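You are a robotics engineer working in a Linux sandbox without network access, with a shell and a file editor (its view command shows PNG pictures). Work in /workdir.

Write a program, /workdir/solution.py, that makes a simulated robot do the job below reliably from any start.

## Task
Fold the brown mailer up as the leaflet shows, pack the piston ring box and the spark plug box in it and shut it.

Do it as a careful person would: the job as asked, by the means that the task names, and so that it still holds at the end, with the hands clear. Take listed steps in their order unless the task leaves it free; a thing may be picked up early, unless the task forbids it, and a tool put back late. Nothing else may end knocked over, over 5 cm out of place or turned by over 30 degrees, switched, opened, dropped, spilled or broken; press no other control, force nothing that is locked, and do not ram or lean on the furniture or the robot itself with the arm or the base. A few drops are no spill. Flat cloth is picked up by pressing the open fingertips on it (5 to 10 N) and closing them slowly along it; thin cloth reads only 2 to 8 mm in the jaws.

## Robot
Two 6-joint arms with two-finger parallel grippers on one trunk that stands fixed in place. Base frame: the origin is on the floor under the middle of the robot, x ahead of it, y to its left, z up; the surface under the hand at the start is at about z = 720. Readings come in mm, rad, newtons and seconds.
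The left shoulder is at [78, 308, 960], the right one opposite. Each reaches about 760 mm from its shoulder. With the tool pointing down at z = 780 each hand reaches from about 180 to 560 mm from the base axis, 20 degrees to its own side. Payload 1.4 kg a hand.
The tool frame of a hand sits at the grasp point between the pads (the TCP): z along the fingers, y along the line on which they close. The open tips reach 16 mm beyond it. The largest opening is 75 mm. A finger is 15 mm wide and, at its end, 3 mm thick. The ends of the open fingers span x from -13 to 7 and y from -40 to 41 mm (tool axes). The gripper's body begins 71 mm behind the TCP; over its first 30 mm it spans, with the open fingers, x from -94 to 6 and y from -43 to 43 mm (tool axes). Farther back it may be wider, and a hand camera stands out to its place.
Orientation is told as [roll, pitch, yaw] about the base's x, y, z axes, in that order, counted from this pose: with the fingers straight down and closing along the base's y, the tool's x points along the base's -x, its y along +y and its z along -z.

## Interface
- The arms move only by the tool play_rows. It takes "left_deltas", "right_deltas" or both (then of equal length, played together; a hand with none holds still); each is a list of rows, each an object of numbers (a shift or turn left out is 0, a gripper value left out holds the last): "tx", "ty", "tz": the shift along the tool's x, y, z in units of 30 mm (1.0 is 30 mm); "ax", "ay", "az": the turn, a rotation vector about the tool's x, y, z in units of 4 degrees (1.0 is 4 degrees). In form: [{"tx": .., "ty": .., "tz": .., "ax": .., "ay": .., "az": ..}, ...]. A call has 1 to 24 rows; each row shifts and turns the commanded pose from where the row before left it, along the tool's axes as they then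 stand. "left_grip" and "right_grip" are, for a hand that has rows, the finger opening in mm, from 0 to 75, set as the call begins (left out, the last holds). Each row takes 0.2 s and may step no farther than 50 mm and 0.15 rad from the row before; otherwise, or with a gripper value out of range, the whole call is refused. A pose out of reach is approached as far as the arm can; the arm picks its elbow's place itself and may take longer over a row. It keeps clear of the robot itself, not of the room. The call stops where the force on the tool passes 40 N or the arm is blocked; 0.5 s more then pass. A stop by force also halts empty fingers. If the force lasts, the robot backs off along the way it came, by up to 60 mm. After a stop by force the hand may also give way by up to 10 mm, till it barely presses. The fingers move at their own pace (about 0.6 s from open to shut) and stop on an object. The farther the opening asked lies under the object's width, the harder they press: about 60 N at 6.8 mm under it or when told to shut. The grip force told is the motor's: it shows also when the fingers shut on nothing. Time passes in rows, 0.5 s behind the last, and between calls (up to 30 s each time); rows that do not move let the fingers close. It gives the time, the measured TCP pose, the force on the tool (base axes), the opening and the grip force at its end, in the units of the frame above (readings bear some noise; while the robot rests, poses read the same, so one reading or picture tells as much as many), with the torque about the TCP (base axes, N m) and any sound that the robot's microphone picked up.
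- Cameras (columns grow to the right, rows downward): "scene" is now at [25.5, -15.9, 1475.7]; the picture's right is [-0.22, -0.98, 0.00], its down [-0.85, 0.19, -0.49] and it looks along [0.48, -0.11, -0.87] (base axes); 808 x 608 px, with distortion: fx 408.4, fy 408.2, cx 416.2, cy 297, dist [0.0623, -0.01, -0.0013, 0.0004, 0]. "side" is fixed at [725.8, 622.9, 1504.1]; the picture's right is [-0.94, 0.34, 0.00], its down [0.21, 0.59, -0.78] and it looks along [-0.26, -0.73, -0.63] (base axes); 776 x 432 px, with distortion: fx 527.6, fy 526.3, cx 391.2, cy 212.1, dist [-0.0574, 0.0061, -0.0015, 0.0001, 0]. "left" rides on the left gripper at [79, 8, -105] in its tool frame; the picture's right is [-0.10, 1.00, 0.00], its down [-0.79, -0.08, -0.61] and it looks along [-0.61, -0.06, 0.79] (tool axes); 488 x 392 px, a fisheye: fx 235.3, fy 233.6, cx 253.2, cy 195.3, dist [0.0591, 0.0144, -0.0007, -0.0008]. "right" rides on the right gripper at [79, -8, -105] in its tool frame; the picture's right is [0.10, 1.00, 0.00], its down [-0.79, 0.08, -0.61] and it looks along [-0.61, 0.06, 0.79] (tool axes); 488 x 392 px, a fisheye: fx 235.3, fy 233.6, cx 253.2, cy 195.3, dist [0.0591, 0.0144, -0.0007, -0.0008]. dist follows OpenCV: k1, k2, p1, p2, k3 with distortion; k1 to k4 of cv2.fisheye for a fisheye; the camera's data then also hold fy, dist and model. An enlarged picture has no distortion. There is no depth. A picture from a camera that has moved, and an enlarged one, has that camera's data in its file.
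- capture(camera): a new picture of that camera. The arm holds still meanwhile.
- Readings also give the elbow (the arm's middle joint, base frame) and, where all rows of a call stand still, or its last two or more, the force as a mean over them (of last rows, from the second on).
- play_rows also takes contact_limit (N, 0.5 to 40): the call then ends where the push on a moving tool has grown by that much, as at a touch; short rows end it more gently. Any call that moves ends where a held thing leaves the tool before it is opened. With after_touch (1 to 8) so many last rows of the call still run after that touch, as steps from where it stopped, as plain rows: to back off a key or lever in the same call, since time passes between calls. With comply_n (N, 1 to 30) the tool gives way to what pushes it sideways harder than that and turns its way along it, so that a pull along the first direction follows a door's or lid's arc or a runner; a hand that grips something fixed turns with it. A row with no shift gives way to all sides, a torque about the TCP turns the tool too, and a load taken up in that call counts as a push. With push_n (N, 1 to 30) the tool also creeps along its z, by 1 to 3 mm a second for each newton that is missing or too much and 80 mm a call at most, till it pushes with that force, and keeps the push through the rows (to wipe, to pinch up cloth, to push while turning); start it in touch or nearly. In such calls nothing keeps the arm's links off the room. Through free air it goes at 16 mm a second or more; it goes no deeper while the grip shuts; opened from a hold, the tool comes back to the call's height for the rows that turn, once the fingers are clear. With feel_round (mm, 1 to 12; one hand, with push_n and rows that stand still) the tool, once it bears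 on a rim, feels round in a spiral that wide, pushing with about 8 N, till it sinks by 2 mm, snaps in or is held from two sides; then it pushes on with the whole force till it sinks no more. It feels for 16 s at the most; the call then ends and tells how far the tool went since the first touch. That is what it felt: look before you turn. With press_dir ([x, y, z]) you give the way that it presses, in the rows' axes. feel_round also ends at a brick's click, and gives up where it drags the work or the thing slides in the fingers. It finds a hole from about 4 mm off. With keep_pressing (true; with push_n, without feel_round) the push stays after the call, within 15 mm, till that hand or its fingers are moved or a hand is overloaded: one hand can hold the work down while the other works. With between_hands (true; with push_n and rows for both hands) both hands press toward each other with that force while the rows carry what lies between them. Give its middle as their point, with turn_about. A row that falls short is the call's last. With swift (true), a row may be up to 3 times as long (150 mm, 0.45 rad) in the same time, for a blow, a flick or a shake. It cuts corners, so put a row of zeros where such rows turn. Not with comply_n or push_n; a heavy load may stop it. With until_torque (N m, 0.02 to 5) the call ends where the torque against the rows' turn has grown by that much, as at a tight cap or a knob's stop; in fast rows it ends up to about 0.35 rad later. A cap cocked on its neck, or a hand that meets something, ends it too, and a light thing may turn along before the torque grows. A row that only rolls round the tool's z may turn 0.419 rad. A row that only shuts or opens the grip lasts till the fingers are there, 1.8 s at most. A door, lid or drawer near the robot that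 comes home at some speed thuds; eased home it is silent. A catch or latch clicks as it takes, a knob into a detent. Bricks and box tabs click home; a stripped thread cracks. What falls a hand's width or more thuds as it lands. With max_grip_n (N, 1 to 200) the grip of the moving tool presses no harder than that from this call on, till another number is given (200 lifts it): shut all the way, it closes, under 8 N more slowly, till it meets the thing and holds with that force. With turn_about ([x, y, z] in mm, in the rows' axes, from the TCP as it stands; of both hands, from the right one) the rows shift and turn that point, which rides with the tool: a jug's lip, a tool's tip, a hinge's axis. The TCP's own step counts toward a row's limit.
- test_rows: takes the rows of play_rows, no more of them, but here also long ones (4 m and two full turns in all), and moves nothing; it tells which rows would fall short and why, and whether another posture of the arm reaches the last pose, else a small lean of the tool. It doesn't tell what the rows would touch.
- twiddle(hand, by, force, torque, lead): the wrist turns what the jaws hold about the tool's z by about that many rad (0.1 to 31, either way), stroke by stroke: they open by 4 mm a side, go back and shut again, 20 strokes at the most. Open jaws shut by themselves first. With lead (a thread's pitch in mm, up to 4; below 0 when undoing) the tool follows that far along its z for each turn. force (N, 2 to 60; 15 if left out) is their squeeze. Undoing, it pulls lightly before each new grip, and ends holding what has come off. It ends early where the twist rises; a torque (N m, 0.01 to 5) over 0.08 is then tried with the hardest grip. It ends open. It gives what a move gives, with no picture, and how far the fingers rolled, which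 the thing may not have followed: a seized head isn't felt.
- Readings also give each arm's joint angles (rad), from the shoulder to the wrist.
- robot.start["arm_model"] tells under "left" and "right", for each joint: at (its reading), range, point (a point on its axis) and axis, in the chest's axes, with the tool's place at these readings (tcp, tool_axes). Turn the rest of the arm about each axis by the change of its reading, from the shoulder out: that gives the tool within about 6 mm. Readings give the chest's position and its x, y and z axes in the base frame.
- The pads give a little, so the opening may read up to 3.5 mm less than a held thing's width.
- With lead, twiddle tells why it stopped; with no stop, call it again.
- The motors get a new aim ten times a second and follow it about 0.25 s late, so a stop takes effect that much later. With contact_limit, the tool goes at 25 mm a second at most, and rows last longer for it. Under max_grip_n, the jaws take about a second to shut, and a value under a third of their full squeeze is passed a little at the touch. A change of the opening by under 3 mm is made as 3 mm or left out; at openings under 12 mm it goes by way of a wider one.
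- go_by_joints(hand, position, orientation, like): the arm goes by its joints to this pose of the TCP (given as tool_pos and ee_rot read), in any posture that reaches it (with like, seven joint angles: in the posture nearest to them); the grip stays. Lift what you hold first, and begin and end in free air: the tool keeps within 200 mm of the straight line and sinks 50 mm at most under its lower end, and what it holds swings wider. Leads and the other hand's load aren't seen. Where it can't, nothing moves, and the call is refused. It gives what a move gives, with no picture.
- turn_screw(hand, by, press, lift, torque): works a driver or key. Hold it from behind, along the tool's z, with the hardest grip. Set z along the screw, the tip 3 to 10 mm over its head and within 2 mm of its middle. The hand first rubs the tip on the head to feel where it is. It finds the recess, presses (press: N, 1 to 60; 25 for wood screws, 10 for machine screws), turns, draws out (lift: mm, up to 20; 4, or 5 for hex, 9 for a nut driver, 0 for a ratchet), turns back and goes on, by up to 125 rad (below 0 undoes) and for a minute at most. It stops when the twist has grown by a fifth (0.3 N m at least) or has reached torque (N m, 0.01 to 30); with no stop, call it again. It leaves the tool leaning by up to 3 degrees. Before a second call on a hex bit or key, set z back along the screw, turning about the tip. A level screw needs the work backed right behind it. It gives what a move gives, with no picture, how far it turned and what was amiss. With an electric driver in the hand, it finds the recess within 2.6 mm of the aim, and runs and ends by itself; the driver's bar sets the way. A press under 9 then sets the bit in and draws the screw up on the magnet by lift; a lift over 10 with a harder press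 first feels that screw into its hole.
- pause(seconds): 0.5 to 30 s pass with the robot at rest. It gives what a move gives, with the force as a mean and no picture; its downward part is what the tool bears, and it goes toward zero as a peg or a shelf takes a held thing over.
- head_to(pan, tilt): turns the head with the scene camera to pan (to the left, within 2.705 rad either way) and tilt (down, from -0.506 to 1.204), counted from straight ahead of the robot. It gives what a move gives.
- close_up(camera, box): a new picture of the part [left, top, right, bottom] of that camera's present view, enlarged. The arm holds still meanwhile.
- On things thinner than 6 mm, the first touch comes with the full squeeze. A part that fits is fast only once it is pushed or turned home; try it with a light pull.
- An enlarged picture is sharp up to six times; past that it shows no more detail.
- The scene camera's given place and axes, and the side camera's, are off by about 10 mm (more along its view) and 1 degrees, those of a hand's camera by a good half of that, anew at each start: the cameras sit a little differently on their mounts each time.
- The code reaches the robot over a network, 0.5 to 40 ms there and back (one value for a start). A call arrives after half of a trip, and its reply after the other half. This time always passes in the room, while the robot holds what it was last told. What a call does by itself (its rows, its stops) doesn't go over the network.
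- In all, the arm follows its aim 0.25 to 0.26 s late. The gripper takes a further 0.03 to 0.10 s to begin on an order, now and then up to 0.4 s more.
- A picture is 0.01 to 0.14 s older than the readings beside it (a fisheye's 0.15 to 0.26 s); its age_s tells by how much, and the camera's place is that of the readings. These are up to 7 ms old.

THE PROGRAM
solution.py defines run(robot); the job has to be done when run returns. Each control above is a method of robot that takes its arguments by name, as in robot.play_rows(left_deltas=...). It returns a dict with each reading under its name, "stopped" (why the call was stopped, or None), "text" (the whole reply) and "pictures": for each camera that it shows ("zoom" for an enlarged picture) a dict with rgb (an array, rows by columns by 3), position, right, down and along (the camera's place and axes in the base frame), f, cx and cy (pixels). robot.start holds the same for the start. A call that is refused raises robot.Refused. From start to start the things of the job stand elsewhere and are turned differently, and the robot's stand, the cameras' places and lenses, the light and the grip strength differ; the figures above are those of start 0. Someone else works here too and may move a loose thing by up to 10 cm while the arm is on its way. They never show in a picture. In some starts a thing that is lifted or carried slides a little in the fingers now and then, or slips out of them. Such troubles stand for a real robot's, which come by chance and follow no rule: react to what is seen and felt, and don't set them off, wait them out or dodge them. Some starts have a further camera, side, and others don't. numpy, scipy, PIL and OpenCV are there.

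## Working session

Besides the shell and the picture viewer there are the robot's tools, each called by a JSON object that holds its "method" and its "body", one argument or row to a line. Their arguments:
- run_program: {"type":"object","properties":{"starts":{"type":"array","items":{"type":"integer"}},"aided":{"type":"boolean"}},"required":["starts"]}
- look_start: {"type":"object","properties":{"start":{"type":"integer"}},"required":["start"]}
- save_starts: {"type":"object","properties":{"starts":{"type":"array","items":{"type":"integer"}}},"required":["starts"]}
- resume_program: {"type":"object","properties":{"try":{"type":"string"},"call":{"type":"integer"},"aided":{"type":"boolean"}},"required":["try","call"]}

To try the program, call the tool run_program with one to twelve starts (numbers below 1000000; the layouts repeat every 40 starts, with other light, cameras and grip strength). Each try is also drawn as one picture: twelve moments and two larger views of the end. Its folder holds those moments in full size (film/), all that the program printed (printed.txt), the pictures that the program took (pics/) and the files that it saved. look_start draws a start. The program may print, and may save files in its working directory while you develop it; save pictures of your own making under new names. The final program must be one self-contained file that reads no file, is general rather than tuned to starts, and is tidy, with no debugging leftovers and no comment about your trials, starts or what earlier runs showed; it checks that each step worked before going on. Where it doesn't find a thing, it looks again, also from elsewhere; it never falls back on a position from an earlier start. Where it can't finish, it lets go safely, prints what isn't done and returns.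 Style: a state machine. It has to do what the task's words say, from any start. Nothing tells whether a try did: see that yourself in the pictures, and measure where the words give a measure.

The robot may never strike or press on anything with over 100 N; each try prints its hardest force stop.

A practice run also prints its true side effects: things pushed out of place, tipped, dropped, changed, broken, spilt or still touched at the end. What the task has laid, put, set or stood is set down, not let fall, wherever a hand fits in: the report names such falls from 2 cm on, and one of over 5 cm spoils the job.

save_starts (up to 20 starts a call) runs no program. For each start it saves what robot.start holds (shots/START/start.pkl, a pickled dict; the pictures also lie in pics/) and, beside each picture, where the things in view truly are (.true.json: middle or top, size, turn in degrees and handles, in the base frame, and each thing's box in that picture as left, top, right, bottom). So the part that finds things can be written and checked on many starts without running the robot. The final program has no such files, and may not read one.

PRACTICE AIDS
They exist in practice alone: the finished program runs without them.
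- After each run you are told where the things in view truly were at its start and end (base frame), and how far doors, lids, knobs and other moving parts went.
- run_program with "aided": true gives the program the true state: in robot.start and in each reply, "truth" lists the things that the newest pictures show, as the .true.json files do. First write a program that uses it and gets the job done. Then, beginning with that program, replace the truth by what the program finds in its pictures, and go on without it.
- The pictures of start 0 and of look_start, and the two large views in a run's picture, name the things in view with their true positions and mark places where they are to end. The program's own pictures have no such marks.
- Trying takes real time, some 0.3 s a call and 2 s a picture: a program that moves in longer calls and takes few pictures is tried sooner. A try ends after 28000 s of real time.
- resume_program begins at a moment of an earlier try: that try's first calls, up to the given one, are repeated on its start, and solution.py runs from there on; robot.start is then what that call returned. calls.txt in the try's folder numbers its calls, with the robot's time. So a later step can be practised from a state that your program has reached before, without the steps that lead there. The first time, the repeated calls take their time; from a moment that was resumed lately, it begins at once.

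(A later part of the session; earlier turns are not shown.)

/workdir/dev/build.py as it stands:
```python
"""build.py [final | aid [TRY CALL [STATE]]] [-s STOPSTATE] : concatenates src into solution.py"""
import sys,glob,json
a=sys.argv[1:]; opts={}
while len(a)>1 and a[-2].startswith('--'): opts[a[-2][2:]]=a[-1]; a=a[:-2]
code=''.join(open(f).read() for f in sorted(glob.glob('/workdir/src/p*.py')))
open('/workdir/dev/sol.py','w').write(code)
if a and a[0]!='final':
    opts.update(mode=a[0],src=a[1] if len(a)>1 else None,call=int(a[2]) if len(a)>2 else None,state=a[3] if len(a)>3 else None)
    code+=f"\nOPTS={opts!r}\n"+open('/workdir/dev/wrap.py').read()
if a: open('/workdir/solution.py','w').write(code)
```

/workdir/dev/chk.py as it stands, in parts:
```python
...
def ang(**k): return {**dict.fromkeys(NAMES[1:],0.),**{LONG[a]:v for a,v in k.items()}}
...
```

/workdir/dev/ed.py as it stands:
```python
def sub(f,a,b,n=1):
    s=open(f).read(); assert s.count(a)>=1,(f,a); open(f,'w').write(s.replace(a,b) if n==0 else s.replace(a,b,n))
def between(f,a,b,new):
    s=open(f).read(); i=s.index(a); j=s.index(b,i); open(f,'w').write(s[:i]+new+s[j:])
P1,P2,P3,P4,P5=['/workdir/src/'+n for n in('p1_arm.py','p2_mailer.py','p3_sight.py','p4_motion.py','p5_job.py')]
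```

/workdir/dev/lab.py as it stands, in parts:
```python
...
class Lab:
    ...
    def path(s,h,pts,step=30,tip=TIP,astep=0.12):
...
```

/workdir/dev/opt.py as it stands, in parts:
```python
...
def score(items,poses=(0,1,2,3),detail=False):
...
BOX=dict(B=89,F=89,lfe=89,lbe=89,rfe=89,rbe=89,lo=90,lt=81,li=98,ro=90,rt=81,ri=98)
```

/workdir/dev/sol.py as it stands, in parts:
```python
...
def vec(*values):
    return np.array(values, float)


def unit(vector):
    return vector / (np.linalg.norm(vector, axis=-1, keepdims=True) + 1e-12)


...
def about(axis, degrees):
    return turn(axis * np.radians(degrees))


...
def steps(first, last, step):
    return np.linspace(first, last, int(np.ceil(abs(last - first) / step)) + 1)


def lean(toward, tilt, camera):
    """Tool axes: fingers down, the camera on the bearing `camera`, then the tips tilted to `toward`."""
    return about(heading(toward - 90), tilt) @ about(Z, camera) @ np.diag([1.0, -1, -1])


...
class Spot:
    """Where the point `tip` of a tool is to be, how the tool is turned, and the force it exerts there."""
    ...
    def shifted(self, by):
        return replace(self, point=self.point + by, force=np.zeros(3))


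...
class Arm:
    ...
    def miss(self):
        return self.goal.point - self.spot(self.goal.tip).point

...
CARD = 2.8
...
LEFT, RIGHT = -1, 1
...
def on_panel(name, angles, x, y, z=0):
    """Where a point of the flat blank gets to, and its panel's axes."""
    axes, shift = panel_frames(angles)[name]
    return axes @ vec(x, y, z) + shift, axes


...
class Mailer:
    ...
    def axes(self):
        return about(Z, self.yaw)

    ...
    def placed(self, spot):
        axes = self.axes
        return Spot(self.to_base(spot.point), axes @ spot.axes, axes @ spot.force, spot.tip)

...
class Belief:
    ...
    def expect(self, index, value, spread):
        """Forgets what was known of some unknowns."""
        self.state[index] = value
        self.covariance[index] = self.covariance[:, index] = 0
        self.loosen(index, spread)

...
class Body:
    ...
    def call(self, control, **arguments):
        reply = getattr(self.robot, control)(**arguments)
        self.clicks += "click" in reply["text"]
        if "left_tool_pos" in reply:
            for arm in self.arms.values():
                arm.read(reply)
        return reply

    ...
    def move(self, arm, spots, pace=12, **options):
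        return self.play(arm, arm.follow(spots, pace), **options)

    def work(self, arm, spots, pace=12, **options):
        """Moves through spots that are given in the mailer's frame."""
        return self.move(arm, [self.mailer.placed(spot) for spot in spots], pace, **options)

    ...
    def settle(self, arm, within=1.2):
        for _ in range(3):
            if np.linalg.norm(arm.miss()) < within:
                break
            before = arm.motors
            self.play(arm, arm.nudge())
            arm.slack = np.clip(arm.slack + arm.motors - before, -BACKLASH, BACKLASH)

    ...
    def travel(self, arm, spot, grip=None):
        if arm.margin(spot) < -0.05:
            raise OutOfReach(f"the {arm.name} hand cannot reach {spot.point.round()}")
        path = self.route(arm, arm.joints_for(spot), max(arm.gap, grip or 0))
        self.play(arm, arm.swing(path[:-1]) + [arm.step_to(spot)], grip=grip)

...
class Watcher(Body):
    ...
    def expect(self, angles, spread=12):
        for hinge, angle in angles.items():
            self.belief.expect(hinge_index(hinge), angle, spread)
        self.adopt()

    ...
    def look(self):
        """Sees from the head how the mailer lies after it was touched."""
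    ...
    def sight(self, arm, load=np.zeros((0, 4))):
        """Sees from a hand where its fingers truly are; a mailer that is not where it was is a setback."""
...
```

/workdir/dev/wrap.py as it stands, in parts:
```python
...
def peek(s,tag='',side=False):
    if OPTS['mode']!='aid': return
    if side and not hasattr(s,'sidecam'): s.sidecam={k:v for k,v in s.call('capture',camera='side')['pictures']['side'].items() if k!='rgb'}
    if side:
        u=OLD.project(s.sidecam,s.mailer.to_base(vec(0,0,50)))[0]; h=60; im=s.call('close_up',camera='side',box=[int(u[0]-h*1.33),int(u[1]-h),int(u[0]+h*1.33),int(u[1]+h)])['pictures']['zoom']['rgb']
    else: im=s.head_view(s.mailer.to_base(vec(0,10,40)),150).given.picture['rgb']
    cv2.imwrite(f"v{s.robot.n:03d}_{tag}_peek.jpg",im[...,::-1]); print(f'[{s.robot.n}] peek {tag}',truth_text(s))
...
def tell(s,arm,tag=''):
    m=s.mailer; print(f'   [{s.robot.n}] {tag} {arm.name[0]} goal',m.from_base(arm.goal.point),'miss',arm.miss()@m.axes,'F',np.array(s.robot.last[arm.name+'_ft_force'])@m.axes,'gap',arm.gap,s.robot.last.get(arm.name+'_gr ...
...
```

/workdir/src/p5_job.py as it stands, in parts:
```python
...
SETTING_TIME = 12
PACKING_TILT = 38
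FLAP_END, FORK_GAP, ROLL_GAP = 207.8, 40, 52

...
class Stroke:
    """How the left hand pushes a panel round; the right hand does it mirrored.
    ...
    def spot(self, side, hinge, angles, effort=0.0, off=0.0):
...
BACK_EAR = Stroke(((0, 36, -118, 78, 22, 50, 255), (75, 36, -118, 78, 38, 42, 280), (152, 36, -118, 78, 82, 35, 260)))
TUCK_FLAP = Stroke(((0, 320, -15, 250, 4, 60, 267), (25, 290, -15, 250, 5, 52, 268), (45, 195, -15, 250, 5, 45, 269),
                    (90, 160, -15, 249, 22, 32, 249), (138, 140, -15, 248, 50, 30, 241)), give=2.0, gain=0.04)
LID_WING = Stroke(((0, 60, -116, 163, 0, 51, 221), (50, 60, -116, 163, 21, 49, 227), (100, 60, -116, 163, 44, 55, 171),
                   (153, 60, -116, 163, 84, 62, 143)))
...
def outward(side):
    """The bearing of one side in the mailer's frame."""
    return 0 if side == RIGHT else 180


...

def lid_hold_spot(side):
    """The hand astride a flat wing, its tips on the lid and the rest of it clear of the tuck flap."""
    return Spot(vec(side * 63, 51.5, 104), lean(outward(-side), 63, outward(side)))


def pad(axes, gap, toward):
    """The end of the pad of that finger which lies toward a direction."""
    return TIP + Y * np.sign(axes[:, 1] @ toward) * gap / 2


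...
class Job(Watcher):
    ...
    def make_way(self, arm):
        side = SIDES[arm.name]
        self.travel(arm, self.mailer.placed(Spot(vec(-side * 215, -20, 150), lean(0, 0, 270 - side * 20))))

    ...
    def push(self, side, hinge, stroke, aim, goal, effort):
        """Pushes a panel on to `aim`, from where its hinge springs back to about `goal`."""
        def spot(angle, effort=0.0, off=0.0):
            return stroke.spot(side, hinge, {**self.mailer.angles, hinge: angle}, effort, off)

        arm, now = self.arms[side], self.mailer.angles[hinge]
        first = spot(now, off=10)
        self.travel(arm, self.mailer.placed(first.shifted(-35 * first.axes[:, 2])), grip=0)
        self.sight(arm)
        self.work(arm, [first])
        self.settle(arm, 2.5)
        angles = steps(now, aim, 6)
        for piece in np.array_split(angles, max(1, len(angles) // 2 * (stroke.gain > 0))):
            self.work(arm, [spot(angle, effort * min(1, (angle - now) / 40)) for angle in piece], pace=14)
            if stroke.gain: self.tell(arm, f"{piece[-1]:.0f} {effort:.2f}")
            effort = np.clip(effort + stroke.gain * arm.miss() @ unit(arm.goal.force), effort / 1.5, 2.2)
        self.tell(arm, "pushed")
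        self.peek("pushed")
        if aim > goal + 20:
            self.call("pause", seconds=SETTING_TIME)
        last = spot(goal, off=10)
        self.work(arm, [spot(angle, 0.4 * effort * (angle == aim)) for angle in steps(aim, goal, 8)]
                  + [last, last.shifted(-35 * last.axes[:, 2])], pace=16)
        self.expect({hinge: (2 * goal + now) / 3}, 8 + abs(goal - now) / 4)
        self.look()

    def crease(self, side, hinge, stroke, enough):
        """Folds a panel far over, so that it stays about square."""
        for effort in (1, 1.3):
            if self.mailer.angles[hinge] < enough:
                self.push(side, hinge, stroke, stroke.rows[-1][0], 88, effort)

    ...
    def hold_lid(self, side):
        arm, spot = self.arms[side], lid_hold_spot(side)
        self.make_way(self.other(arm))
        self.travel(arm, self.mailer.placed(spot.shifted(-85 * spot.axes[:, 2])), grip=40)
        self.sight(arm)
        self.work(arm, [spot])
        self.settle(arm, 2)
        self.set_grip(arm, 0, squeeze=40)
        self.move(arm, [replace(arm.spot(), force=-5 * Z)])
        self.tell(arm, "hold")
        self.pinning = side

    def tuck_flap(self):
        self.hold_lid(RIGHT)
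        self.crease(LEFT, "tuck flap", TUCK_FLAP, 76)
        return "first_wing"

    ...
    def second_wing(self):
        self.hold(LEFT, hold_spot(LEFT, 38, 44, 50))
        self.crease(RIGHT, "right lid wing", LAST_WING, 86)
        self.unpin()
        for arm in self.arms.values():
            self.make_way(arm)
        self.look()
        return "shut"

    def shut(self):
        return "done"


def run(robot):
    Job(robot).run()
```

```bash
cd /workdir; cat > /tmp/a.py <<'E'
import sys; sys.path.insert(0,'/workdir/dev')
from opt import *
for slant in (63,67,70,74):
  for z in (88,96):
    s=Spot(vec(64,51.5,z),lean(180,slant,0)); 
    print(slant,z,'hull x at 160: %.1f'%((s.point+s.axes@vec(-6,0,0))[0]+(160-(s.point+s.axes@vec(-6,0,0))[2])*np.tan(np.radians(slant+51.5-90)-np.radians(0))*0+0),end=' ')
    a=s.tcp+s.axes@vec(-6,0,15.5); b=s.tcp+s.axes@vec(-92,0,-53); print(round(np.interp(160,[a[2],b[2]],[a[0],b[0]]),1),
      score([(ang(**BOX),[(RIGHT,q,40,{'lid':0,'right lid wing':0,'tuck flap':0})]) for q in (s,s.shifted(-85*s.axes[:,2]))],detail=True)[:4])
E
OMP_NUM_THREADS=1 python3 /tmp/a.py
```

```text
63 88 hull x at 160: 61.3 74.9 ['3:#1 R p1 reach6 0.02', '40:#0 R p3 back', '53:#1 R p3 reach5 0.44', '73:#0 R p0 ri 24']
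63 96 hull x at 160: 61.3 73.2 ['3:#1 R p1 reach6 0.02', '45:#0 R p3 back', '53:#1 R p3 reach5 0.44', '96:#0 R p0 ri 32']
67 88 hull x at 160: 61.7 80.1 ['-11:#1 R p1 reach6 -0.09', '25:#1 R p3 back', '44:#1 R p3 reach5 0.37', '72:#0 R p0 ri 24']
67 96 hull x at 160: 61.7 77.9 ['-11:#1 R p1 reach6 -0.09', '37:#1 R p0 back', '44:#1 R p3 reach5 0.37', '95:#0 R p0 ri 32']
70 88 hull x at 160: 61.9 84.2 ['-22:#1 R p1 reach6 -0.19', '7:#1 R p0 back', '38:#1 R p3 reach5 0.31', '71:#0 R p0 ri 24']
70 96 hull x at 160: 61.9 81.5 ['-22:#1 R p1 reach6 -0.19', '19:#1 R p3 back', '38:#1 R p3 reach5 0.31', '94:#0 R p0 ri 31']
74 88 hull x at 160: 62.3 89.8 ['-40:#1 R p1 reach6 -0.33', '-18:#1 R p0 back', '29:#1 R p3 reach5 0.24', '67:#0 R p0 bench']
74 96 hull x at 160: 62.3 86.5 ['-40:#1 R p1 reach6 -0.33', '-6:#1 R p3 back', '29:#1 R p3 reach5 0.24', '87:#0 R p0 bench']
```

```bash
cd /workdir; python3 - <<'E'
import sys; sys.path.insert(0,'dev')
from ed import *
between(P5,'def lid_hold_spot','def pad(','''def lid_hold_spot(side, x=66, z=86, slant=64):
    """The hand astride a flat wing, its tips on the lid and the rest of it clear of the tuck flap."""
    return Spot(vec(side * x, 51.5, z), lean(outward(-side), slant, outward(side)))


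''')
sub(P5,'self.mailer.placed(spot.shifted(-85 * spot.axes[:, 2])), grip=40)','self.mailer.placed(lid_hold_spot(side, 138, 135, 50)), grip=40)')
between(P5,'TUCK_FLAP = Stroke','LID_WING = Stroke','''TUCK_FLAP = Stroke(((0, 160, -15, 250, 4, 60, 267), (45, 120, -15, 250, 5, 45, 269), (90, 110, -15, 249, 22, 32, 249),
                    (138, 100, -15, 248, 50, 30, 241)), give=1.5, gain=0.04)
''')
E
python3 dev/build.py aid 067_start5 391 --stop first_wing; OMP_NUM_THREADS=1 python3 dev/dry.py
```

```text
== tuck_flap
dry ok 20 calls 0.3 s
```

{"method": "resume_program", "body": {
  "try": "067_start5",
  "call": 391,
  "aided": true
}}

```text
start 5: the program ran to its end; ended at 845 s after 42 calls; force stops 0; side effects: spares mailer lid is still touched; spares mailer right dust is still touched; picture: runs/072_start5/film.png
truly, at the start (base frame, mm): brown mailer middle [341.0, -71.0, 721.0], turned -121.0 degrees; piston ring box middle [530.0, 145.0, 728.0], turned -90.0 degrees; brown mailer inside top [344.0, -73.0, 723.0], turned -121.0 degrees; spark plug box middle [362.0, 154.0, 730.0], turned 167.0 degrees; brown mailer right back ear middle [353.0, -201.0, 721.0], turned to 0.0 degrees (shut 90.0, open 0.0); brown mailer right lid wing middle [426.0, -236.0, 721.0], turned to 0.0 degrees (shut 90.0, open 0.0); brown mailer back wall middle [409.0, -113.0, 721.0], turned to -0.0 degrees (shut 90.0, open 0.0); brown mailer lid middle [476.0, -154.0, 721.0], turned to -0.0 degrees (shut 90.0, open 0.0); brown mailer right outer wall middle [280.0, -170.0, 721.0], turned to -0.0 degrees (shut 90.0, open 0.0); brown mailer right wall top middle [263.0, -198.0, 721.0], turned to -0.0 degrees (shut 90.0, open 0.0); brown mailer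 right inner wall middle [247.0, -225.0, 721.0], turned to -0.0 degrees (shut 90.0, open 0.0); brown mailer tuck flap middle [540.0, -193.0, 721.0], turned to -0.0 degrees (shut 90.0, open 0.0); lapping stick middle [350.0, -370.0, 729.0], turned -127.0 degrees; brown mailer left inner wall middle [435.0, 83.0, 721.0], turned to -0.0 degrees (shut 90.0, open 0.0); brown mailer left lid wing middle [526.0, -72.0, 721.0], turned to 0.0 degrees (shut 90.0, open 0.0); brown mailer left back ear middle [462.0, -23.0, 721.0], turned to 0.0 degrees (shut 90.0, open 0.0)
truly, at the end (base frame, mm): brown mailer middle [384.0, 29.0, 722.0], turned -94.0 degrees; piston ring box middle [389.0, 55.0, 732.0], turned -8.0 degrees; brown mailer inside top [388.0, 29.0, 724.0], turned -94.0 degrees; spark plug box middle [388.0, 1.0, 734.0], turned 173.0 degrees; brown mailer right lid wing middle [429.0, -70.0, 830.0], turned to 0.7 degrees (shut 90.0, open 0.0); brown mailer right wall top middle [379.0, -54.0, 782.0], turned to 81.4 degrees (shut 90.0, open 0.0); brown mailer right inner wall middle [379.0, -50.0, 753.0], turned to 97.9 degrees (shut 90.0, open 0.0); brown mailer right outer wall middle [378.0, -57.0, 752.0], turned to 89.6 degrees (shut 90.0, open 0.0); brown mailer tuck flap middle [411.0, 27.0, 882.0], turned to 82.6 degrees (shut 90.0, open 0.0); brown mailer lid middle [436.0, 25.0, 829.0], turned to -0.1 degrees (shut 90.0, open 0.0); brown mailer right front ear middle [350.0, -51.0, 751.0], turned to 89.4 degrees (shut 90.0, open 0.0); brown mailer back wall middle [435.0, 25.0, 751.0], turned to 89.9 degrees (shut 90.0, open 0.0); brown mailer left lid wing middle [443.0, 121.0, 830.0], turned to -1.3 degrees (shut 90.0, open 0.0); brown mailer front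 wall middle [334.0, 33.0, 752.0], turned to 89.5 degrees (shut 90.0, open 0.0); brown mailer left wall top middle [391.0, 111.0, 782.0], turned to 80.9 degrees (shut 90.0, open 0.0); brown mailer left inner wall middle [390.0, 108.0, 754.0], turned to 98.3 degrees (shut 90.0, open 0.0)
truly, parts that move: brown mailer right back ear turns from 90 (shut) to 0 (open) degrees: 0 at the start, 0 to 89.4 on the way, 89.4 at the end; brown mailer right lid wing turns from 90 (shut) to 0 (open) degrees: 0 at the start, -0.7 to 5.4 on the way, 0.7 at the end; brown mailer back wall turns from 90 (shut) to 0 (open) degrees: -0 at the start, -0 to 90.8 on the way, 89.9 at the end; brown mailer lid turns from 90 (shut) to 0 (open) degrees: -0 at the start, -1.1 to 1.1 on the way, -0.1 at the end; brown mailer right outer wall turns from 90 (shut) to 0 (open) degrees: -0 at the start, -0 to 89.6 on the way, 89.6 at the end; brown mailer right wall top turns from 90 (shut) to 0 (open) degrees: -0 at the start, -0 to 81.4 on the way, 81.4 at the end; brown mailer right inner wall turns from 90 (shut) to 0 (open) degrees: -0 at the start, -0 to 97.9 on the way, 97.9 at the end; brown mailer tuck flap turns from 90 (shut) to 0 (open) degrees: -0 at the start, -0 to 138.4 on the way, 82.6 at the end
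5.   10.5 172.2] miss [  6.8 -22.2  -3.8] F [-0.6  3.2  3.6] gap 0.0 35.7
   [408] 91 2.20 l goal [-15.   10.2 162.8] miss [  7.6 -25.5  -5.3] F [0.1 4.1 4.3] gap 0.0 35.2
   [409] 102 2.20 l goal [-15.   12.2 153.4] miss [  7.3 -26.9  -5.9] F [-0.4  4.   4. ] gap 0.0 35.0
   [410] 114 2.20 l goal [-15.   16.2 144.2] miss [  7.2 -26.   -7.6] F [-0.4  4.1  5.5] gap 0.0 35.4
   [411] 126 2.07 l goal [-15.   21.2 136.5] miss [  6.7 -27.2  -9.7] F [-1.8  0.9  5.2] gap 0.0 35.8
   [412] 138 1.76 l goal [-15.   26.1 130.6] miss [  7.7 -29.4 -11.9] F [-1.1  2.   2. ] gap 0.0 34.8
   [412] pushed l goal [-15.   26.1 130.6] miss [  7.7 -29.4 -11.9] F [-1.1  2.   2. ] gap 0.0 34.8
[413] peek pushed box 384,25,0 -90 t0 | pisto [-26.   3.  11.] -4 | spark [29.  6. 13.] -2 | F=89 B=91 tf=31 lt=81 rfe=89 rbe=89 ro=90 rt=81 ri=98 rw=5
[416] LOOK 0.15 box 379,26,0 -90 t0 | pisto [-26.   2.  11.] -4 | spark [28.  5. 13.] -2 | F=89 B=91 tf=22[59] lt=81 rfe=89 rbe=89[79] ro=90 rt=81 ri=98 rw=5[-0]
[416] LOOK 0.77 box 379,26,0 -90 t0 | pisto [-26.   2.  11.] -4 | spark [28.  5. 13.] -2 | F=89 B=91 tf=22 lt=81 rfe=89[102] rbe=89[81] ro=90 rt=81 ri=98 rw=5
   [420] 34 1.30 l goal [-15.   32.1 197.9] miss [ 2.5 -6.9 -0.9] F [ 0.2  6.2 -0.3] gap 0.0 35.7
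   [421] 46 1.55 l goal [-15.   22.9 193.4] miss [ 2.7 -9.2 -2.3] F [0.3 3.9 3. ] gap 0.0 35.0
   [422] 57 1.88 l goal [-15.   15.3 187.1] miss [ 2.5 -0.7  2.2] F [0.8 4.1 4.5] gap 0.0 35.8
   [423] 69 1.82 l goal [-15.   11.  179.5] miss [3.  5.3 8.2] F [1.6 1.6 1.8] gap 0.0 35.1
   [424] 80 1.44 l goal [-15.    9.3 170.9] miss [3.2 4.4 4.9] F [-0.   0.5  2.2] gap 0.0 35.3
   [425] 92 1.21 l goal [-15.    8.9 161.7] miss [2.4 4.7 2. ] F [-1.3 -0.2  2.8] gap 0.0 35.5
   [426] 103 1.13 l goal [-15.   10.2 152.6] miss [3.1 4.3 4. ] F [0.6 0.  1.1] gap 0.0 35.3
   [427] 115 1.01 l goal [-15.   13.3 143.7] miss [ 2.9  4.5 -0.4] F [-0.3 -2.   3.5] gap 0.0 35.5
   [428] 126 1.10 l goal [-15.   17.9 136.3] miss [2.6 2.4 2.5] F [ 1.  -0.2  2.4] gap 0.0 36.0
   [429] 138 1.07 l goal [-15.   22.9 130.5] miss [5.3 1.7 3.7] F [-1.2 -2.4  2.1] gap 0.0 35.4
   [429] pushed l goal [-15.   22.9 130.5] miss [5.3 1.7 3.7] F [-1.2 -2.4  2.1] gap 0.0 35.4
[430] peek pushed box 383,29,1 -94 t1 | pisto [-26.2   2.2  12. ] -4 | spark [28.7  6.  14. ] -2 | B=90 tf=138
[433] LOOK 0.79 box 384,29,1 -94 t1 | pisto [-26.3   3.2  12. ] -4 | spark [27.7  5.9 14. ] -3 | F=90 B=90 tf=83 lbe=89 lt=81 rfe=89[102] ro=90 rt=81 ri=98
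== [433] stop before first_wing
```

```bash
cd /workdir; grep -E "^\[(39[3-9]|40[0-9]|42[0-4])\]" runs/072_start5/log.txt | cut -c1-150
```

```text
[393] r n17 goal [138.   51.5 135. ] ff [0. 0. 0.] miss [-0.6  0.5 -0.7] rot [-0.2  0.1  0.5] F [ 0.7 -1.3  0.9] g 39.5 0.2 | lead [ 0.4  0.8 -0.6 -0.
[394] sight r 0.58 corr [-1.6  1.5  3.7]
[395] r n8 goal [66.  51.5 86. ] ff [0. 0. 0.] miss [-1.3  1.   0.5] rot [-0.1  0.3  0.2] F [ 1.2 -0.2  0.9] g 39.5 0.0 | lead [ 0.4  0.8  0.6 -0.6 -0
[396] r n6 goal [66.  51.5 86. ] ff [0. 0. 0.] miss [-1.3  1.7  1.3] rot [-0.1  0.1  0. ] F [0.6 0.4 1.6] g 2.4 42.5 | lead [ 0.4  0.8  0.6 -0.6 -0.4 
[397] r n2 goal [67.3 49.8 84.7] ff [ 0.  0. -5.] miss [0.2 0.4 0.3] rot [-0.2 -0.1  0.2] F [0.4 0.6 4.8] g 2.4 42.1 | lead [ 0.  -0.2  0.6 -0.6  0.1 
[398] l n14 goal [-45.   69.5 218.8] ff [0. 0. 0.] miss [1.8 0.2 1. ] rot [-0.2 -0.2 -0.1] F [ 0.2  0.4 -0.5] g 0.0 35.8 | lead [-0.4  0.8  0.6 -0.6 -
[399] sight l 0.79 corr [-1.6  1.5  1.4]
[400] l n3 goal [-15.   71.6 200.9] ff [0. 0. 0.] miss [ 1.4  1.1 -1.2] rot [-0.1  0.4  0.2] F [-0.6  0.3  1.3] g 0.0 35.7 | lead [ 0.4  0.8  0.6 -0.6
[401] l n2 goal [-15.   54.  201.5] ff [-0.  -0.5 -0.1] miss [2.3 0.  4.9] rot [ 0.1 -0.4  0.1] F [-0.7  4.6  0.2] g 0.0 35.4 | lead [ 0.4 -0.8  0.6  
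[402] l n2 goal [-15.   43.9 201.1] ff [-0.  -1.4 -0.5] miss [ 2.7 -2.4  4.5] rot [-0.4 -0.4 -0. ] F [-1.2  4.3 -0.5] g 0.0 35.5 | lead [ 0.4 -0.8  0.
[403] l n2 goal [-15.   34.1 198.8] ff [ 0.  -2.  -1.2] miss [ 5.4 -4.8  3.7] rot [-1.2 -0.5 -0.4] F [0.4 7.8 0.4] g 0.0 35.0 | lead [ 0.4 -0.8  0.6  
[404] l n2 goal [-15.   25.2 194.6] ff [ 0.  -2.3 -2.1] miss [  6.9 -10.1   6.2] rot [-2.  -1.3 -0.5] F [-1.1  3.8  0.1] g 0.0 35.4 | lead [ 0.4 -0.8 
[405] l n2 goal [-15.   18.6 188.5] ff [ 0.  -2.  -2.7] miss [  7.  -15.3   3.9] rot [-2.7 -1.2 -0.9] F [-1.7  3.8  2.3] g 0.0 35.0 | lead [ 0.4 -0.8 
[406] l n2 goal [-15.   13.5 180.9] ff [-0.  -1.6 -3.6] miss [  6.2 -19.3  -2.6] rot [-4.  -0.9 -1.5] F [-0.7  7.6  4.5] g 0.0 35.1 | lead [ 0.4 -0.8 
[407] l n2 goal [-15.   10.5 172.2] ff [-0.  -1.1 -4.9] miss [  6.8 -22.2  -3.8] rot [-4.5 -0.5 -1.4] F [-0.6  3.2  3.6] g 0.0 35.7 | lead [ 0.4 -0.8 
[408] l n2 goal [-15.   10.2 162.8] ff [ 0.  -0.1 -5.8] miss [  7.6 -25.5  -5.3] rot [-5.1 -0.8 -1.7] F [0.1 4.1 4.3] g 0.0 35.2 | lead [ 0.4 -0.8  0.
[409] l n2 goal [-15.   12.2 153.4] ff [-0.   1.1 -5.6] miss [  7.3 -26.9  -5.9] rot [-5.6 -0.5 -1.9] F [-0.4  4.   4. ] g 0.0 35.0 | lead [ 0.4 -0.8 
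[420] l n3 goal [-15.   32.1 197.9] ff [-0.  -0.9 -0.6] miss [ 2.5 -6.9 -0.9] rot [-1.5  0.1 -0.2] F [ 0.2  6.2 -0.3] g 0.0 35.7 | lead [ 0.4 -0.8  0.
[421] l n2 goal [-15.   22.9 193.4] ff [ 0.  -1.8 -1.7] miss [ 2.7 -9.2 -2.3] rot [-2.1 -0.  -0.5] F [0.3 3.9 3. ] g 0.0 35.0 | lead [ 0.4 -0.8  0.6  
[422] l n2 goal [-15.   15.3 187.1] ff [-0.  -2.5 -3.7] miss [ 2.5 -0.7  2.2] rot [-0.2 -0.5 -0. ] F [0.8 4.1 4.5] g 0.0 35.8 | lead [ 0.4 -0.8  0.6 -
[423] l n2 goal [-15.   11.  179.5] ff [ 0.  -1.9 -4.5] miss [3.  5.3 8.2] rot [ 1.7 -0.7  0.2] F [1.6 1.6 1.8] g 0.0 35.1 | lead [ 0.4 -0.8  0.6 -0.6
[424] l n2 goal [-15.    9.3 170.9] ff [-0.  -0.7 -3.7] miss [3.2 4.4 4.9] rot [ 1.3 -0.4 -0.1] F [-0.   0.5  2.2] g 0.0 35.3 | lead [ 0.4 -0.8  0.6 -
```

```bash
cd /workdir; python3 - <<'E'
import sys; sys.path.insert(0,'dev')
from ed import *
sub(P5,'self.move(arm, [replace(arm.spot(), force=-5 * Z)])','self.move(arm, [replace(arm.spot(), force=-14 * Z)])')
between(P5,'TUCK_FLAP = Stroke','LID_WING = Stroke','''TUCK_FLAP = Stroke(((0, 400, -15, 254, 4, 60, 267), (25, 270, -15, 254, 5, 52, 268), (45, 170, -15, 253, 5, 45, 269),
                    (90, 120, -15, 249, 22, 32, 249), (138, 100, -15, 248, 50, 30, 241)), give=1.5, gain=0.04)
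''')
between(P5,'        angles = steps(now, aim, 6)\n','        self.tell(arm, "pushed")','''        angles = steps(now, aim, 6)
        for piece in np.array_split(angles, max(1, len(angles) // 2 * (stroke.gain > 0))):
            for _ in range(4):
                self.work(arm, [spot(angle, effort * min(1, (angle - now) / 40)) for angle in piece], pace=14)
                if stroke.gain: self.tell(arm, f"{piece[-1]:.0f} {effort:.2f}")
                lag, piece = stroke.gain * arm.miss() @ unit(arm.goal.force), piece[-1:]
                effort = np.clip(effort + lag, effort / 1.5, 2.2)
                if lag < 0.22:
                    break
''')
E
python3 dev/build.py aid 067_start5 391 --stop first_wing; OMP_NUM_THREADS=1 python3 dev/dry.py
```

```text
== tuck_flap
dry ok 20 calls 0.3 s
```

{"method": "resume_program", "body": {
  "try": "067_start5",
  "call": 391,
  "aided": true
}}

```text
start 5: the program ran to its end; ended at 815 s after 27 calls; force stops 0; side effects: spares mailer lid is still touched; spares mailer right dust is still touched; picture: runs/073_start5/film.png
truly, at the start (base frame, mm): brown mailer middle [341.0, -71.0, 721.0], turned -121.0 degrees; piston ring box middle [530.0, 145.0, 728.0], turned -90.0 degrees; brown mailer inside top [344.0, -73.0, 723.0], turned -121.0 degrees; spark plug box middle [362.0, 154.0, 730.0], turned 167.0 degrees; brown mailer right back ear middle [353.0, -201.0, 721.0], turned to 0.0 degrees (shut 90.0, open 0.0); brown mailer right lid wing middle [426.0, -236.0, 721.0], turned to 0.0 degrees (shut 90.0, open 0.0); brown mailer back wall middle [409.0, -113.0, 721.0], turned to -0.0 degrees (shut 90.0, open 0.0); brown mailer lid middle [476.0, -154.0, 721.0], turned to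 -0.0 degrees (shut 90.0, open 0.0); brown mailer right outer wall middle [280.0, -170.0, 721.0], turned to -0.0 degrees (shut 90.0, open 0.0); brown mailer right wall top middle [263.0, -198.0, 721.0], turned to -0.0 degrees (shut 90.0, open 0.0); brown mailer right inner wall middle [247.0, -225.0, 721.0], turned to -0.0 degrees (shut 90.0, open 0.0); brown mailer tuck flap middle [540.0, -193.0, 721.0], turned to -0.0 degrees (shut 90.0, open 0.0); lapping stick middle [350.0, -370.0, 729.0], turned -127.0 degrees; brown mailer left inner wall middle [435.0, 83.0, 721.0], turned to -0.0 degrees (shut 90.0, open 0.0); brown mailer left lid wing middle [526.0, -72.0, 721.0], turned to 0.0 degrees (shut 90.0, open 0.0); brown mailer left back ear middle [462.0, -23.0, 721.0], turned to 0.0 degrees (shut 90.0, open 0.0)
truly, at the end (base frame, mm): brown mailer middle [399.0, 28.0, 722.0], turned -94.0 degrees; piston ring box middle [404.0, 53.0, 731.0], turned -9.0 degrees; brown mailer inside top [403.0, 27.0, 723.0], turned -94.0 degrees; spark plug box middle [402.0, -1.0, 733.0], turned 173.0 degrees; brown mailer right lid wing middle [441.0, -72.0, 830.0], turned to 0.9 degrees (shut 90.0, open 0.0); brown mailer right wall top middle [393.0, -55.0, 781.0], turned to 81.3 degrees (shut 90.0, open 0.0); brown mailer right back ear middle [421.0, -57.0, 750.0], turned to 89.4 degrees (shut 90.0, open 0.0); brown mailer tuck flap middle [421.0, 26.0, 877.0], turned to 90.8 degrees (shut 90.0, open 0.0); brown mailer right inner wall middle [393.0, -51.0, 753.0], turned to 97.9 degrees (shut 90.0, open 0.0); brown mailer lid middle [448.0, 24.0, 829.0], turned to 1.5 degrees (shut 90.0, open 0.0); brown mailer right outer wall middle [393.0, -58.0, 751.0], turned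 to 89.6 degrees (shut 90.0, open 0.0); brown mailer right front ear middle [364.0, -53.0, 750.0], turned to 89.4 degrees (shut 90.0, open 0.0); brown mailer back wall middle [450.0, 24.0, 751.0], turned to 90.1 degrees (shut 90.0, open 0.0); brown mailer left lid wing middle [456.0, 119.0, 830.0], turned to -1.3 degrees (shut 90.0, open 0.0); brown mailer front wall middle [349.0, 32.0, 751.0], turned to 89.4 degrees (shut 90.0, open 0.0); brown mailer left wall top middle [406.0, 110.0, 781.0], turned to 80.9 degrees (shut 90.0, open 0.0)
truly, parts that move: brown mailer right back ear turns from 90 (shut) to 0 (open) degrees: 0 at the start, 0 to 89.4 on the way, 89.4 at the end; brown mailer right lid wing turns from 90 (shut) to 0 (open) degrees: 0 at the start, -0.7 to 1.6 on the way, 0.9 at the end; brown mailer back wall turns from 90 (shut) to 0 (open) degrees: -0 at the start, -0 to 90.6 on the way, 90.1 at the end; brown mailer lid turns from 90 (shut) to 0 (open) degrees: -0 at the start, -0 to 2.2 on the way, 1.5 at the end; brown mailer right outer wall turns from 90 (shut) to 0 (open) degrees: -0 at the start, -0 to 89.6 on the way, 89.6 at the end; brown mailer right wall top turns from 90 (shut) to 0 (open) degrees: -0 at the start, -0 to 81.3 on the way, 81.3 at the end; brown mailer right inner wall turns from 90 (shut) to 0 (open) degrees: -0 at the start, -0 to 97.9 on the way, 97.9 at the end; brown mailer tuck flap turns from 90 (shut) to 0 (open) degrees: -0 at the start, -0 to 150.9 on the way, 90.8 at the end
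== [391] tuck_flap
   [399] hold r goal [64.2 53.  88.9] miss [ 0.7 -1.8 -2.2] F [ 0.8  1.3 12.9] gap 2.4 42.3
   [403] 8 1.00 l goal [-15.   52.  205.4] miss [ 3.9 -0.6  5. ] F [-1.3  4.1  0.4] gap 0.0 35.6
   [404] 20 1.00 l goal [-15.   40.1 204.9] miss [ 3.5 -3.3  4.9] F [-1.2  6.  -0.7] gap 0.0 35.2
   [405] 31 1.06 l goal [-15.   29.5 201.9] miss [ 3.5 -5.6  3.5] F [-0.9  6.3  1.7] gap 0.0 35.4
   [406] 43 1.18 l goal [-15.   21.  196.8] miss [ 3.  -1.3  5.3] F [-0.4  2.   2. ] gap 0.0 35.5
   [407] 55 1.08 l goal [-15.   15.9 189.7] miss [ 2.1 -1.8 -0.5] F [0.4 4.5 2.9] gap 0.0 35.5
   [408] 67 1.13 l goal [-15.   11.8 181.4] miss [ 2.  -2.9 -0.2] F [-0.7  4.1  3.2] gap 0.0 35.1
   [409] 79 1.19 l goal [-15.    9.8 172.2] miss [ 0.1 -6.2 -2. ] F [0.5 3.  2.7] gap 0.0 35.1
   [410] 91 1.32 l goal [-15.    9.9 162.6] miss [-0.4 -3.7 -3.2] F [1.1 0.3 4.5] gap 0.0 34.7
   [411] 102 1.45 l goal [-15.   11.4 153.2] miss [ 0.2 -2.9 -1.1] F [0.6 1.5 3.5] gap 0.0 35.5
   [412] 114 1.47 l goal [-15.  15. 144.] miss [ 0.3 -1.9 -1.6] F [0.  0.  3.3] gap 0.0 35.2
   [413] 126 1.50 l goal [-15.   19.9 136.4] miss [ 0.1 -1.9 -5.5] F [-1.1 -2.2  6.1] gap 0.0 35.5
   [414] 138 1.63 l goal [-15.   25.5 130.4] miss [ 2.4 -1.8 -4.5] F [-2.3 -6.   3.6] gap 0.0 35.6
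   [414] pushed l goal [-15.   25.5 130.4] miss [ 2.4 -1.8 -4.5] F [-2.3 -6.   3.6] gap 0.0 35.6
[415] peek pushed box 399,27,1 -94 t0 | pisto [-26.3   3.2  11. ] -5 | spark [27.7  4.9 13. ] -3 | B=90 tf=150
[418] LOOK 0.79 box 399,28,1 -94 t0 | pisto [-25.3   3.2  11. ] -5 | spark [28.7  5.  13. ] -3 | F=89 B=90 tf=91 lt=81 rfe=89 rbe=89[81] ro=90 rt=81 ri=98
== [418] stop before first_wing
```

```bash
cd /workdir; python3 - <<'E'
import sys; sys.path.insert(0,'dev')
from ed import *
sub(P5,'(138, 100, -15, 248, 50, 30, 241)), give=1.5','(122, 110, -15, 248, 40, 30, 244)), give=1.5')
sub(P5,'''                if stroke.gain: self.tell(arm, f"{piece[-1]:.0f} {effort:.2f}")\n''','')
sub(P5,'self.crease(LEFT, "tuck flap", TUCK_FLAP, 76)','self.crease(LEFT, "tuck flap", TUCK_FLAP, 66)')
sub(P5,'LAST_WING, 86)','LAST_WING, 78)')
sub(P5,'def pad(axes','''def fold_spot(side, lid, tuck, gap, down=0.0):
    """The open hand over the fold between lid and tuck flap, its front finger on the flap."""
    place, panel = on_panel("tuck flap", {"back wall": 90, "lid": lid, "tuck flap": tuck}, 0, 207 + FOLD_DEPTH, -CARD / 2)
    axes = about(X, max(0, lid + tuck / 2 - 90)) @ lean(outward(-side), FOLD_SLANT, outward(side))
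    return Spot(place + 1.5 * Z, axes, down * axes[:, 2], pad(axes, gap, -Y))


def lid_spot(side, lid, tilt, gap, down):
    """The same hand with its back finger on the lid."""
    place, panel = on_panel("lid", {"back wall": 90, "lid": lid}, 0, 207 - FOLD_DEPTH, -CARD / 2)
    axes = about(X, tilt) @ lean(outward(-side), FOLD_SLANT, outward(side))
    return Spot(place + 1.5 * Z, axes, down * panel[:, 2], pad(axes, gap, Y))


def pad(axes''')
sub(P5,'FLAP_END, FORK_GAP','FOLD_DEPTH, FOLD_SLANT = 36, 15\nFLAP_END, FORK_GAP')
sub(P5,'''    def shut(self):
        return "done"
''','''    def shut(self):
        side = LEFT
        arm, lid, tuck = self.arms[side], self.mailer.angles["lid"], self.mailer.angles["tuck flap"]
        first = fold_spot(side, lid, tuck, 54)
        self.travel(arm, self.mailer.placed(first.shifted(25 * Z)), grip=54)
        self.sight(arm)
        self.work(arm, [first.shifted(6 * Z)])
        self.settle(arm, 1.5)
        self.work(arm, [fold_spot(side, lid, angle, 54, 3 * min(1, (angle - tuck) / 15)) for angle in steps(tuck, 105, 6)], pace=6)
        self.tell(arm, "105"); self.peek("105", True)
        for least, tuck, gap in ((10, 118, 42), (25, 130, 30)):
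            self.work(arm, [fold_spot(side, max(lid, least), tuck, gap, 3)], pace=6, grip=gap, squeeze=12)
            self.tell(arm, str(tuck)); self.peek(str(tuck), True)
        for a, b in ((max(lid, 25), 50), (50, 68)):
            self.work(arm, [fold_spot(side, angle, 130, 30, 2.7) for angle in steps(a, b, 5)], pace=8)
            self.tell(arm, str(b)); self.peek(str(b), True)
        for tilt, gap in ((29, 38), (15, 48), (0, 60)):
            self.work(arm, [lid_spot(side, 68, tilt, gap, 1.7)], pace=6, grip=gap)
            self.tell(arm, str(gap)); self.peek(str(gap), True)
        self.work(arm, [lid_spot(side, angle, 0, 60, 3) for angle in steps(68, 90, 5)], pace=5)
        self.tell(arm, "90"); self.peek("90", True)
        self.work(arm, [lid_spot(side, 90, 0, 60, 14)])
        self.call("pause", seconds=SETTING_TIME)
        self.tell(arm, "pressed"); self.peek("pressed", True)
        self.work(arm, [lid_spot(side, 90, 0, 60, 0), lid_spot(side, 90, 0, 60, 0).shifted(50 * Z)], pace=8)
        self.make_way(arm)
        self.expect({"lid": 85, "tuck flap": 90})
        self.look()
        self.call("pause", seconds=20)
        self.peek("end", True)
        return "done"
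''')
E
python3 dev/build.py aid 067_start5 391; OMP_NUM_THREADS=1 python3 dev/dry.py -v | sed -n '/== shut/,$p'
```

```text
== shut
  [434] l n19 reach 0.09 trunk 214 other 79 z 266 [  0.   17.4 188. ]
  [435] l n2 reach 0.13 trunk 225 other 80 z 247 [  0.   17.4 169. ]
  [436] l n4 reach 0.17 trunk 220 other 78 z 230 [ -0.   17.9 152.4]
  [437] l n5 reach 0.22 trunk 215 other 76 z 215 [ -0.    4.3 136.9]
  [438] l n5 reach 0.37 trunk 198 other 76 z 196 [  0.   -7.3 118.2]
  [439] l n6 reach 0.48 trunk 129 other 79 z 152 [  0.  -25.7  88.5]
  [440] l n5 reach 0.72 trunk 69 other 103 z 107 [ -0.  -30.3  63.6]
  [441] l n3 reach 0.79 trunk 94 other 106 z 129 [ 0.  -6.2 86.1]
  [442] l n3 reach 0.99 trunk 110 other 95 z 147 [ 0.  -6.2 86.1]
  [443] l n3 reach 0.70 trunk 119 other 85 z 164 [ 0.  -6.2 86.1]
  [444] l n6 reach 0.69 trunk 120 other 82 z 141 [  0.  -11.2  63.1]
  [445] l n4 reach 0.77 trunk 100 other 87 z 141 [  0.  -11.2  63.1]
  [446] l n13 reach 0.65 trunk 104 other 80 z 191 [  0.  -11.2 113.1]
  [447] l n14 reach 0.37 trunk 158 other 104 z 228 [-215.  -20.  150.]
dry ok 56 calls 1.4 s
```

{"method": "resume_program", "body": {
  "try": "067_start5",
  "call": 391,
  "aided": true
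}}

```text
start 5: the program ran to its end; ended at 975 s after 93 calls; force stops 0; side effects: none; picture: runs/074_start5/film.png
truly, at the start (base frame, mm): brown mailer middle [341.0, -71.0, 721.0], turned -121.0 degrees; piston ring box middle [530.0, 145.0, 728.0], turned -90.0 degrees; brown mailer inside top [344.0, -73.0, 723.0], turned -121.0 degrees; spark plug box middle [362.0, 154.0, 730.0], turned 167.0 degrees; brown mailer right back ear middle [353.0, -201.0, 721.0], turned to 0.0 degrees (shut 90.0, open 0.0); brown mailer right lid wing middle [426.0, -236.0, 721.0], turned to 0.0 degrees (shut 90.0, open 0.0); brown mailer back wall middle [409.0, -113.0, 721.0], turned to -0.0 degrees (shut 90.0, open 0.0); brown mailer lid middle [476.0, -154.0, 721.0], turned to -0.0 degrees (shut 90.0, open 0.0); brown mailer right outer wall middle [280.0, -170.0, 721.0], turned to -0.0 degrees (shut 90.0, open 0.0); brown mailer right wall top middle [263.0, -198.0, 721.0], turned to -0.0 degrees (shut 90.0, open 0.0); brown mailer right inner wall middle [247.0, -225.0, 721.0], turned to -0.0 degrees (shut 90.0, open 0.0); brown mailer tuck flap middle [540.0, -193.0, 721.0], turned to -0.0 degrees (shut 90.0, open 0.0); lapping stick middle [350.0, -370.0, 729.0], turned -127.0 degrees; brown mailer left inner wall middle [435.0, 83.0, 721.0], turned to -0.0 degrees (shut 90.0, open 0.0); brown mailer left lid wing middle [526.0, -72.0, 721.0], turned to 0.0 degrees (shut 90.0, open 0.0); brown mailer left back ear middle [462.0, -23.0, 721.0], turned to 0.0 degrees (shut 90.0, open 0.0)
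truly, at the end (base frame, mm): brown mailer middle [388.0, 31.0, 721.0], turned -93.0 degrees; piston ring box middle [394.0, 56.0, 731.0], turned -8.0 degrees; brown mailer inside top [392.0, 31.0, 723.0], turned -93.0 degrees; spark plug box middle [392.0, 1.0, 733.0], turned 175.0 degrees; brown mailer left wall top middle [392.0, 113.0, 781.0], turned to 80.9 degrees (shut 90.0, open 0.0); brown mailer left lid wing middle [389.0, 106.0, 791.0], turned to 88.8 degrees (shut 90.0, open 0.0); brown mailer right lid wing middle [381.0, -44.0, 791.0], turned to 88.1 degrees (shut 90.0, open 0.0); brown mailer right wall top middle [383.0, -52.0, 781.0], turned to 81.4 degrees (shut 90.0, open 0.0); brown mailer left outer wall middle [392.0, 117.0, 751.0], turned to 89.6 degrees (shut 90.0, open 0.0); brown mailer left inner wall middle [392.0, 110.0, 753.0], turned to 98.3 degrees (shut 90.0, open 0.0); brown mailer right outer wall middle [383.0, -55.0, 751.0], turned to 89.6 degrees (shut 90.0, open 0.0); brown mailer right inner wall middle [384.0, -48.0, 753.0], turned to 97.9 degrees (shut 90.0, open 0.0); brown mailer tuck flap middle [335.0, 34.0, 823.0], turned to 67.7 degrees (shut 90.0, open 0.0); brown mailer lid middle [397.0, 30.0, 809.0], turned to 53.6 degrees (shut 90.0, open 0.0); lapping stick middle [350.0, -370.0, 729.0], turned -127.0 degrees; brown mailer front wall middle [338.0, 33.0, 751.0], turned to 90.9 degrees (shut 90.0, open 0.0)
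truly, parts that move: brown mailer right back ear turns from 90 (shut) to 0 (open) degrees: 0 at the start, 0 to 89.4 on the way, 89.4 at the end; brown mailer right lid wing turns from 90 (shut) to 0 (open) degrees: 0 at the start, -0.7 to 146.3 on the way, 88.1 at the end; brown mailer back wall turns from 90 (shut) to 0 (open) degrees: -0 at the start, -0 to 91.3 on the way, 91.2 at the end; brown mailer lid turns from 90 (shut) to 0 (open) degrees: -0 at the start, -3.9 to 86.3 on the way, 53.6 at the end; brown mailer right outer wall turns from 90 (shut) to 0 (open) degrees: -0 at the start, -0 to 89.6 on the way, 89.6 at the end; brown mailer right wall top turns from 90 (shut) to 0 (open) degrees: -0 at the start, -0 to 81.4 on the way, 81.4 at the end; brown mailer right inner wall turns from 90 (shut) to 0 (open) degrees: -0 at the start, -0 to 97.9 on the way, 97.9 at the end; brown mailer tuck flap turns from 90 (shut) to 0 (open) degrees: -0 at the start, -0 to 145.8 on the way, 67.7 at the end
 lw=89 rw=87
== [454] shut
   [458] 105 l goal [ -0.   18.5 152.6] miss [-0.6  4.7  3.6] F [-0.3 -2.   2.4] gap 53.6 0.3
[460] peek 105 box 394,29,0 -94 t0 | pisto [-25.4   4.2  11. ] -4 | spark [28.7  6.  13. ] -3 | F=89 B=89 tf=110 lw=89 rw=87
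   [461] 118 l goal [  0.    4.3 136.9] miss [-0.4  1.1  3.7] F [1.1 2.5 1.9] gap 42.0 0.2
[462] peek 118 box 394,29,0 -94 t0 | pisto [-25.4   4.2  11. ] -4 | spark [28.7  6.  13. ] -3 | F=89 B=90 lid=7 tf=120 lw=89 rw=87
   [463] 130 l goal [  0.   -7.3 118.2] miss [ -0.9 -10.   -5.6] F [0.7 2.7 4.6] gap 28.7 2.0
[464] peek 130 box 394,29,0 -94 t0 | pisto [-25.3   3.2  11. ] -4 | spark [28.7  5.  13. ] -2 | F=89 B=91 lid=14 tf=136 lw=89 rw=87
   [465] 50 l goal [  0.  -25.7  88.5] miss [ -3.  -16.9 -14.6] F [0.  0.9 3.8] gap 28.7 1.4
[466] peek 50 box 394,29,0 -94 t0 | pisto [-25.3   3.2  11. ] -4 | spark [28.7  5.  13. ] -2 | F=89 B=91 lid=29 tf=144 lw=89 rw=87
   [467] 68 l goal [  0.  -30.3  63.6] miss [ -6.3 -13.6 -16.1] F [-0.8 -1.5  5.3] gap 28.8 2.3
[468] peek 68 box 394,28,0 -94 t0 | pisto [-26.3   3.2  11. ] -4 | spark [27.7  4.9 13. ] -2 | F=89 B=91 lid=52 tf=146 lw=89 rw=88
   [469] 38 l goal [ 0.  -6.2 86.1] miss [ -3.8  -8.4 -10.4] F [1.2 1.6 2.7] gap 38.4 2.7
[470] peek 38 box 394,29,0 -94 t0 | pisto [-25.3   3.2  11. ] -4 | spark [28.7  6.  13. ] -2 | F=89 B=91 lid=54 tf=130 lw=89 rw=88
   [471] 48 l goal [ 0.  -6.2 86.1] miss [-3.  -7.5 -7.1] F [1.1 0.8 2.7] gap 46.9 2.3
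[472] peek 48 box 392,30,0 -94 t0 | pisto [-24.4   4.3  11. ] -4 | spark [29.6  6.1 13. ] -2 | F=89 B=91 lid=58 tf=112 lw=89 rw=88
   [473] 60 l goal [ 0.  -6.2 86.1] miss [-1.4 -7.6 -5.3] F [-1.9 -0.8  2. ] gap 60.1 1.0
[474] peek 60 box 391,30,1 -94 t0 | pisto [-25.4   4.2  11. ] -4 | spark [29.6  6.1 13. ] -2 | F=89 B=91 lid=57 tf=87 lw=89 rw=88
   [475] 90 l goal [ -0.  -11.2  63.1] miss [-3.2 -7.1 -9.3] F [-0.1  0.2  7.8] gap 59.9 0.1
[476] peek 90 box 391,30,0 -94 t0 | pisto [-25.4   4.2  11. ] -4 | spark [29.7  5.1 13. ] -2 | F=90 B=91 lid=83 tf=67 lw=89 rw=89
   [478] pressed l goal [ -0.  -11.2  63.1] miss [-3.1 -8.  -8.8] F [-0.3  1.2 19.4] gap 59.9 0.1
[479] peek pressed box 391,30,0 -94 t0 | pisto [-25.4   4.2  11. ] -4 | spark [29.7  5.1 13. ] -2 | F=91 B=91 lid=86 tf=46 lw=89 rw=89
[482] LOOK 0.74 box 388,31,0 -93 t0 | pisto [-25.3   4.7  11. ] -5 | spark [29.7  5.6 13. ] -2 | tf=68[93] lw=89 rw=88
[484] peek end box 388,31,0 -93 t0 | pisto [-25.3   4.7  11. ] -5 | spark [29.7  5.6 13. ] -2 | lid=54 tf=68 lw=89 rw=88
```

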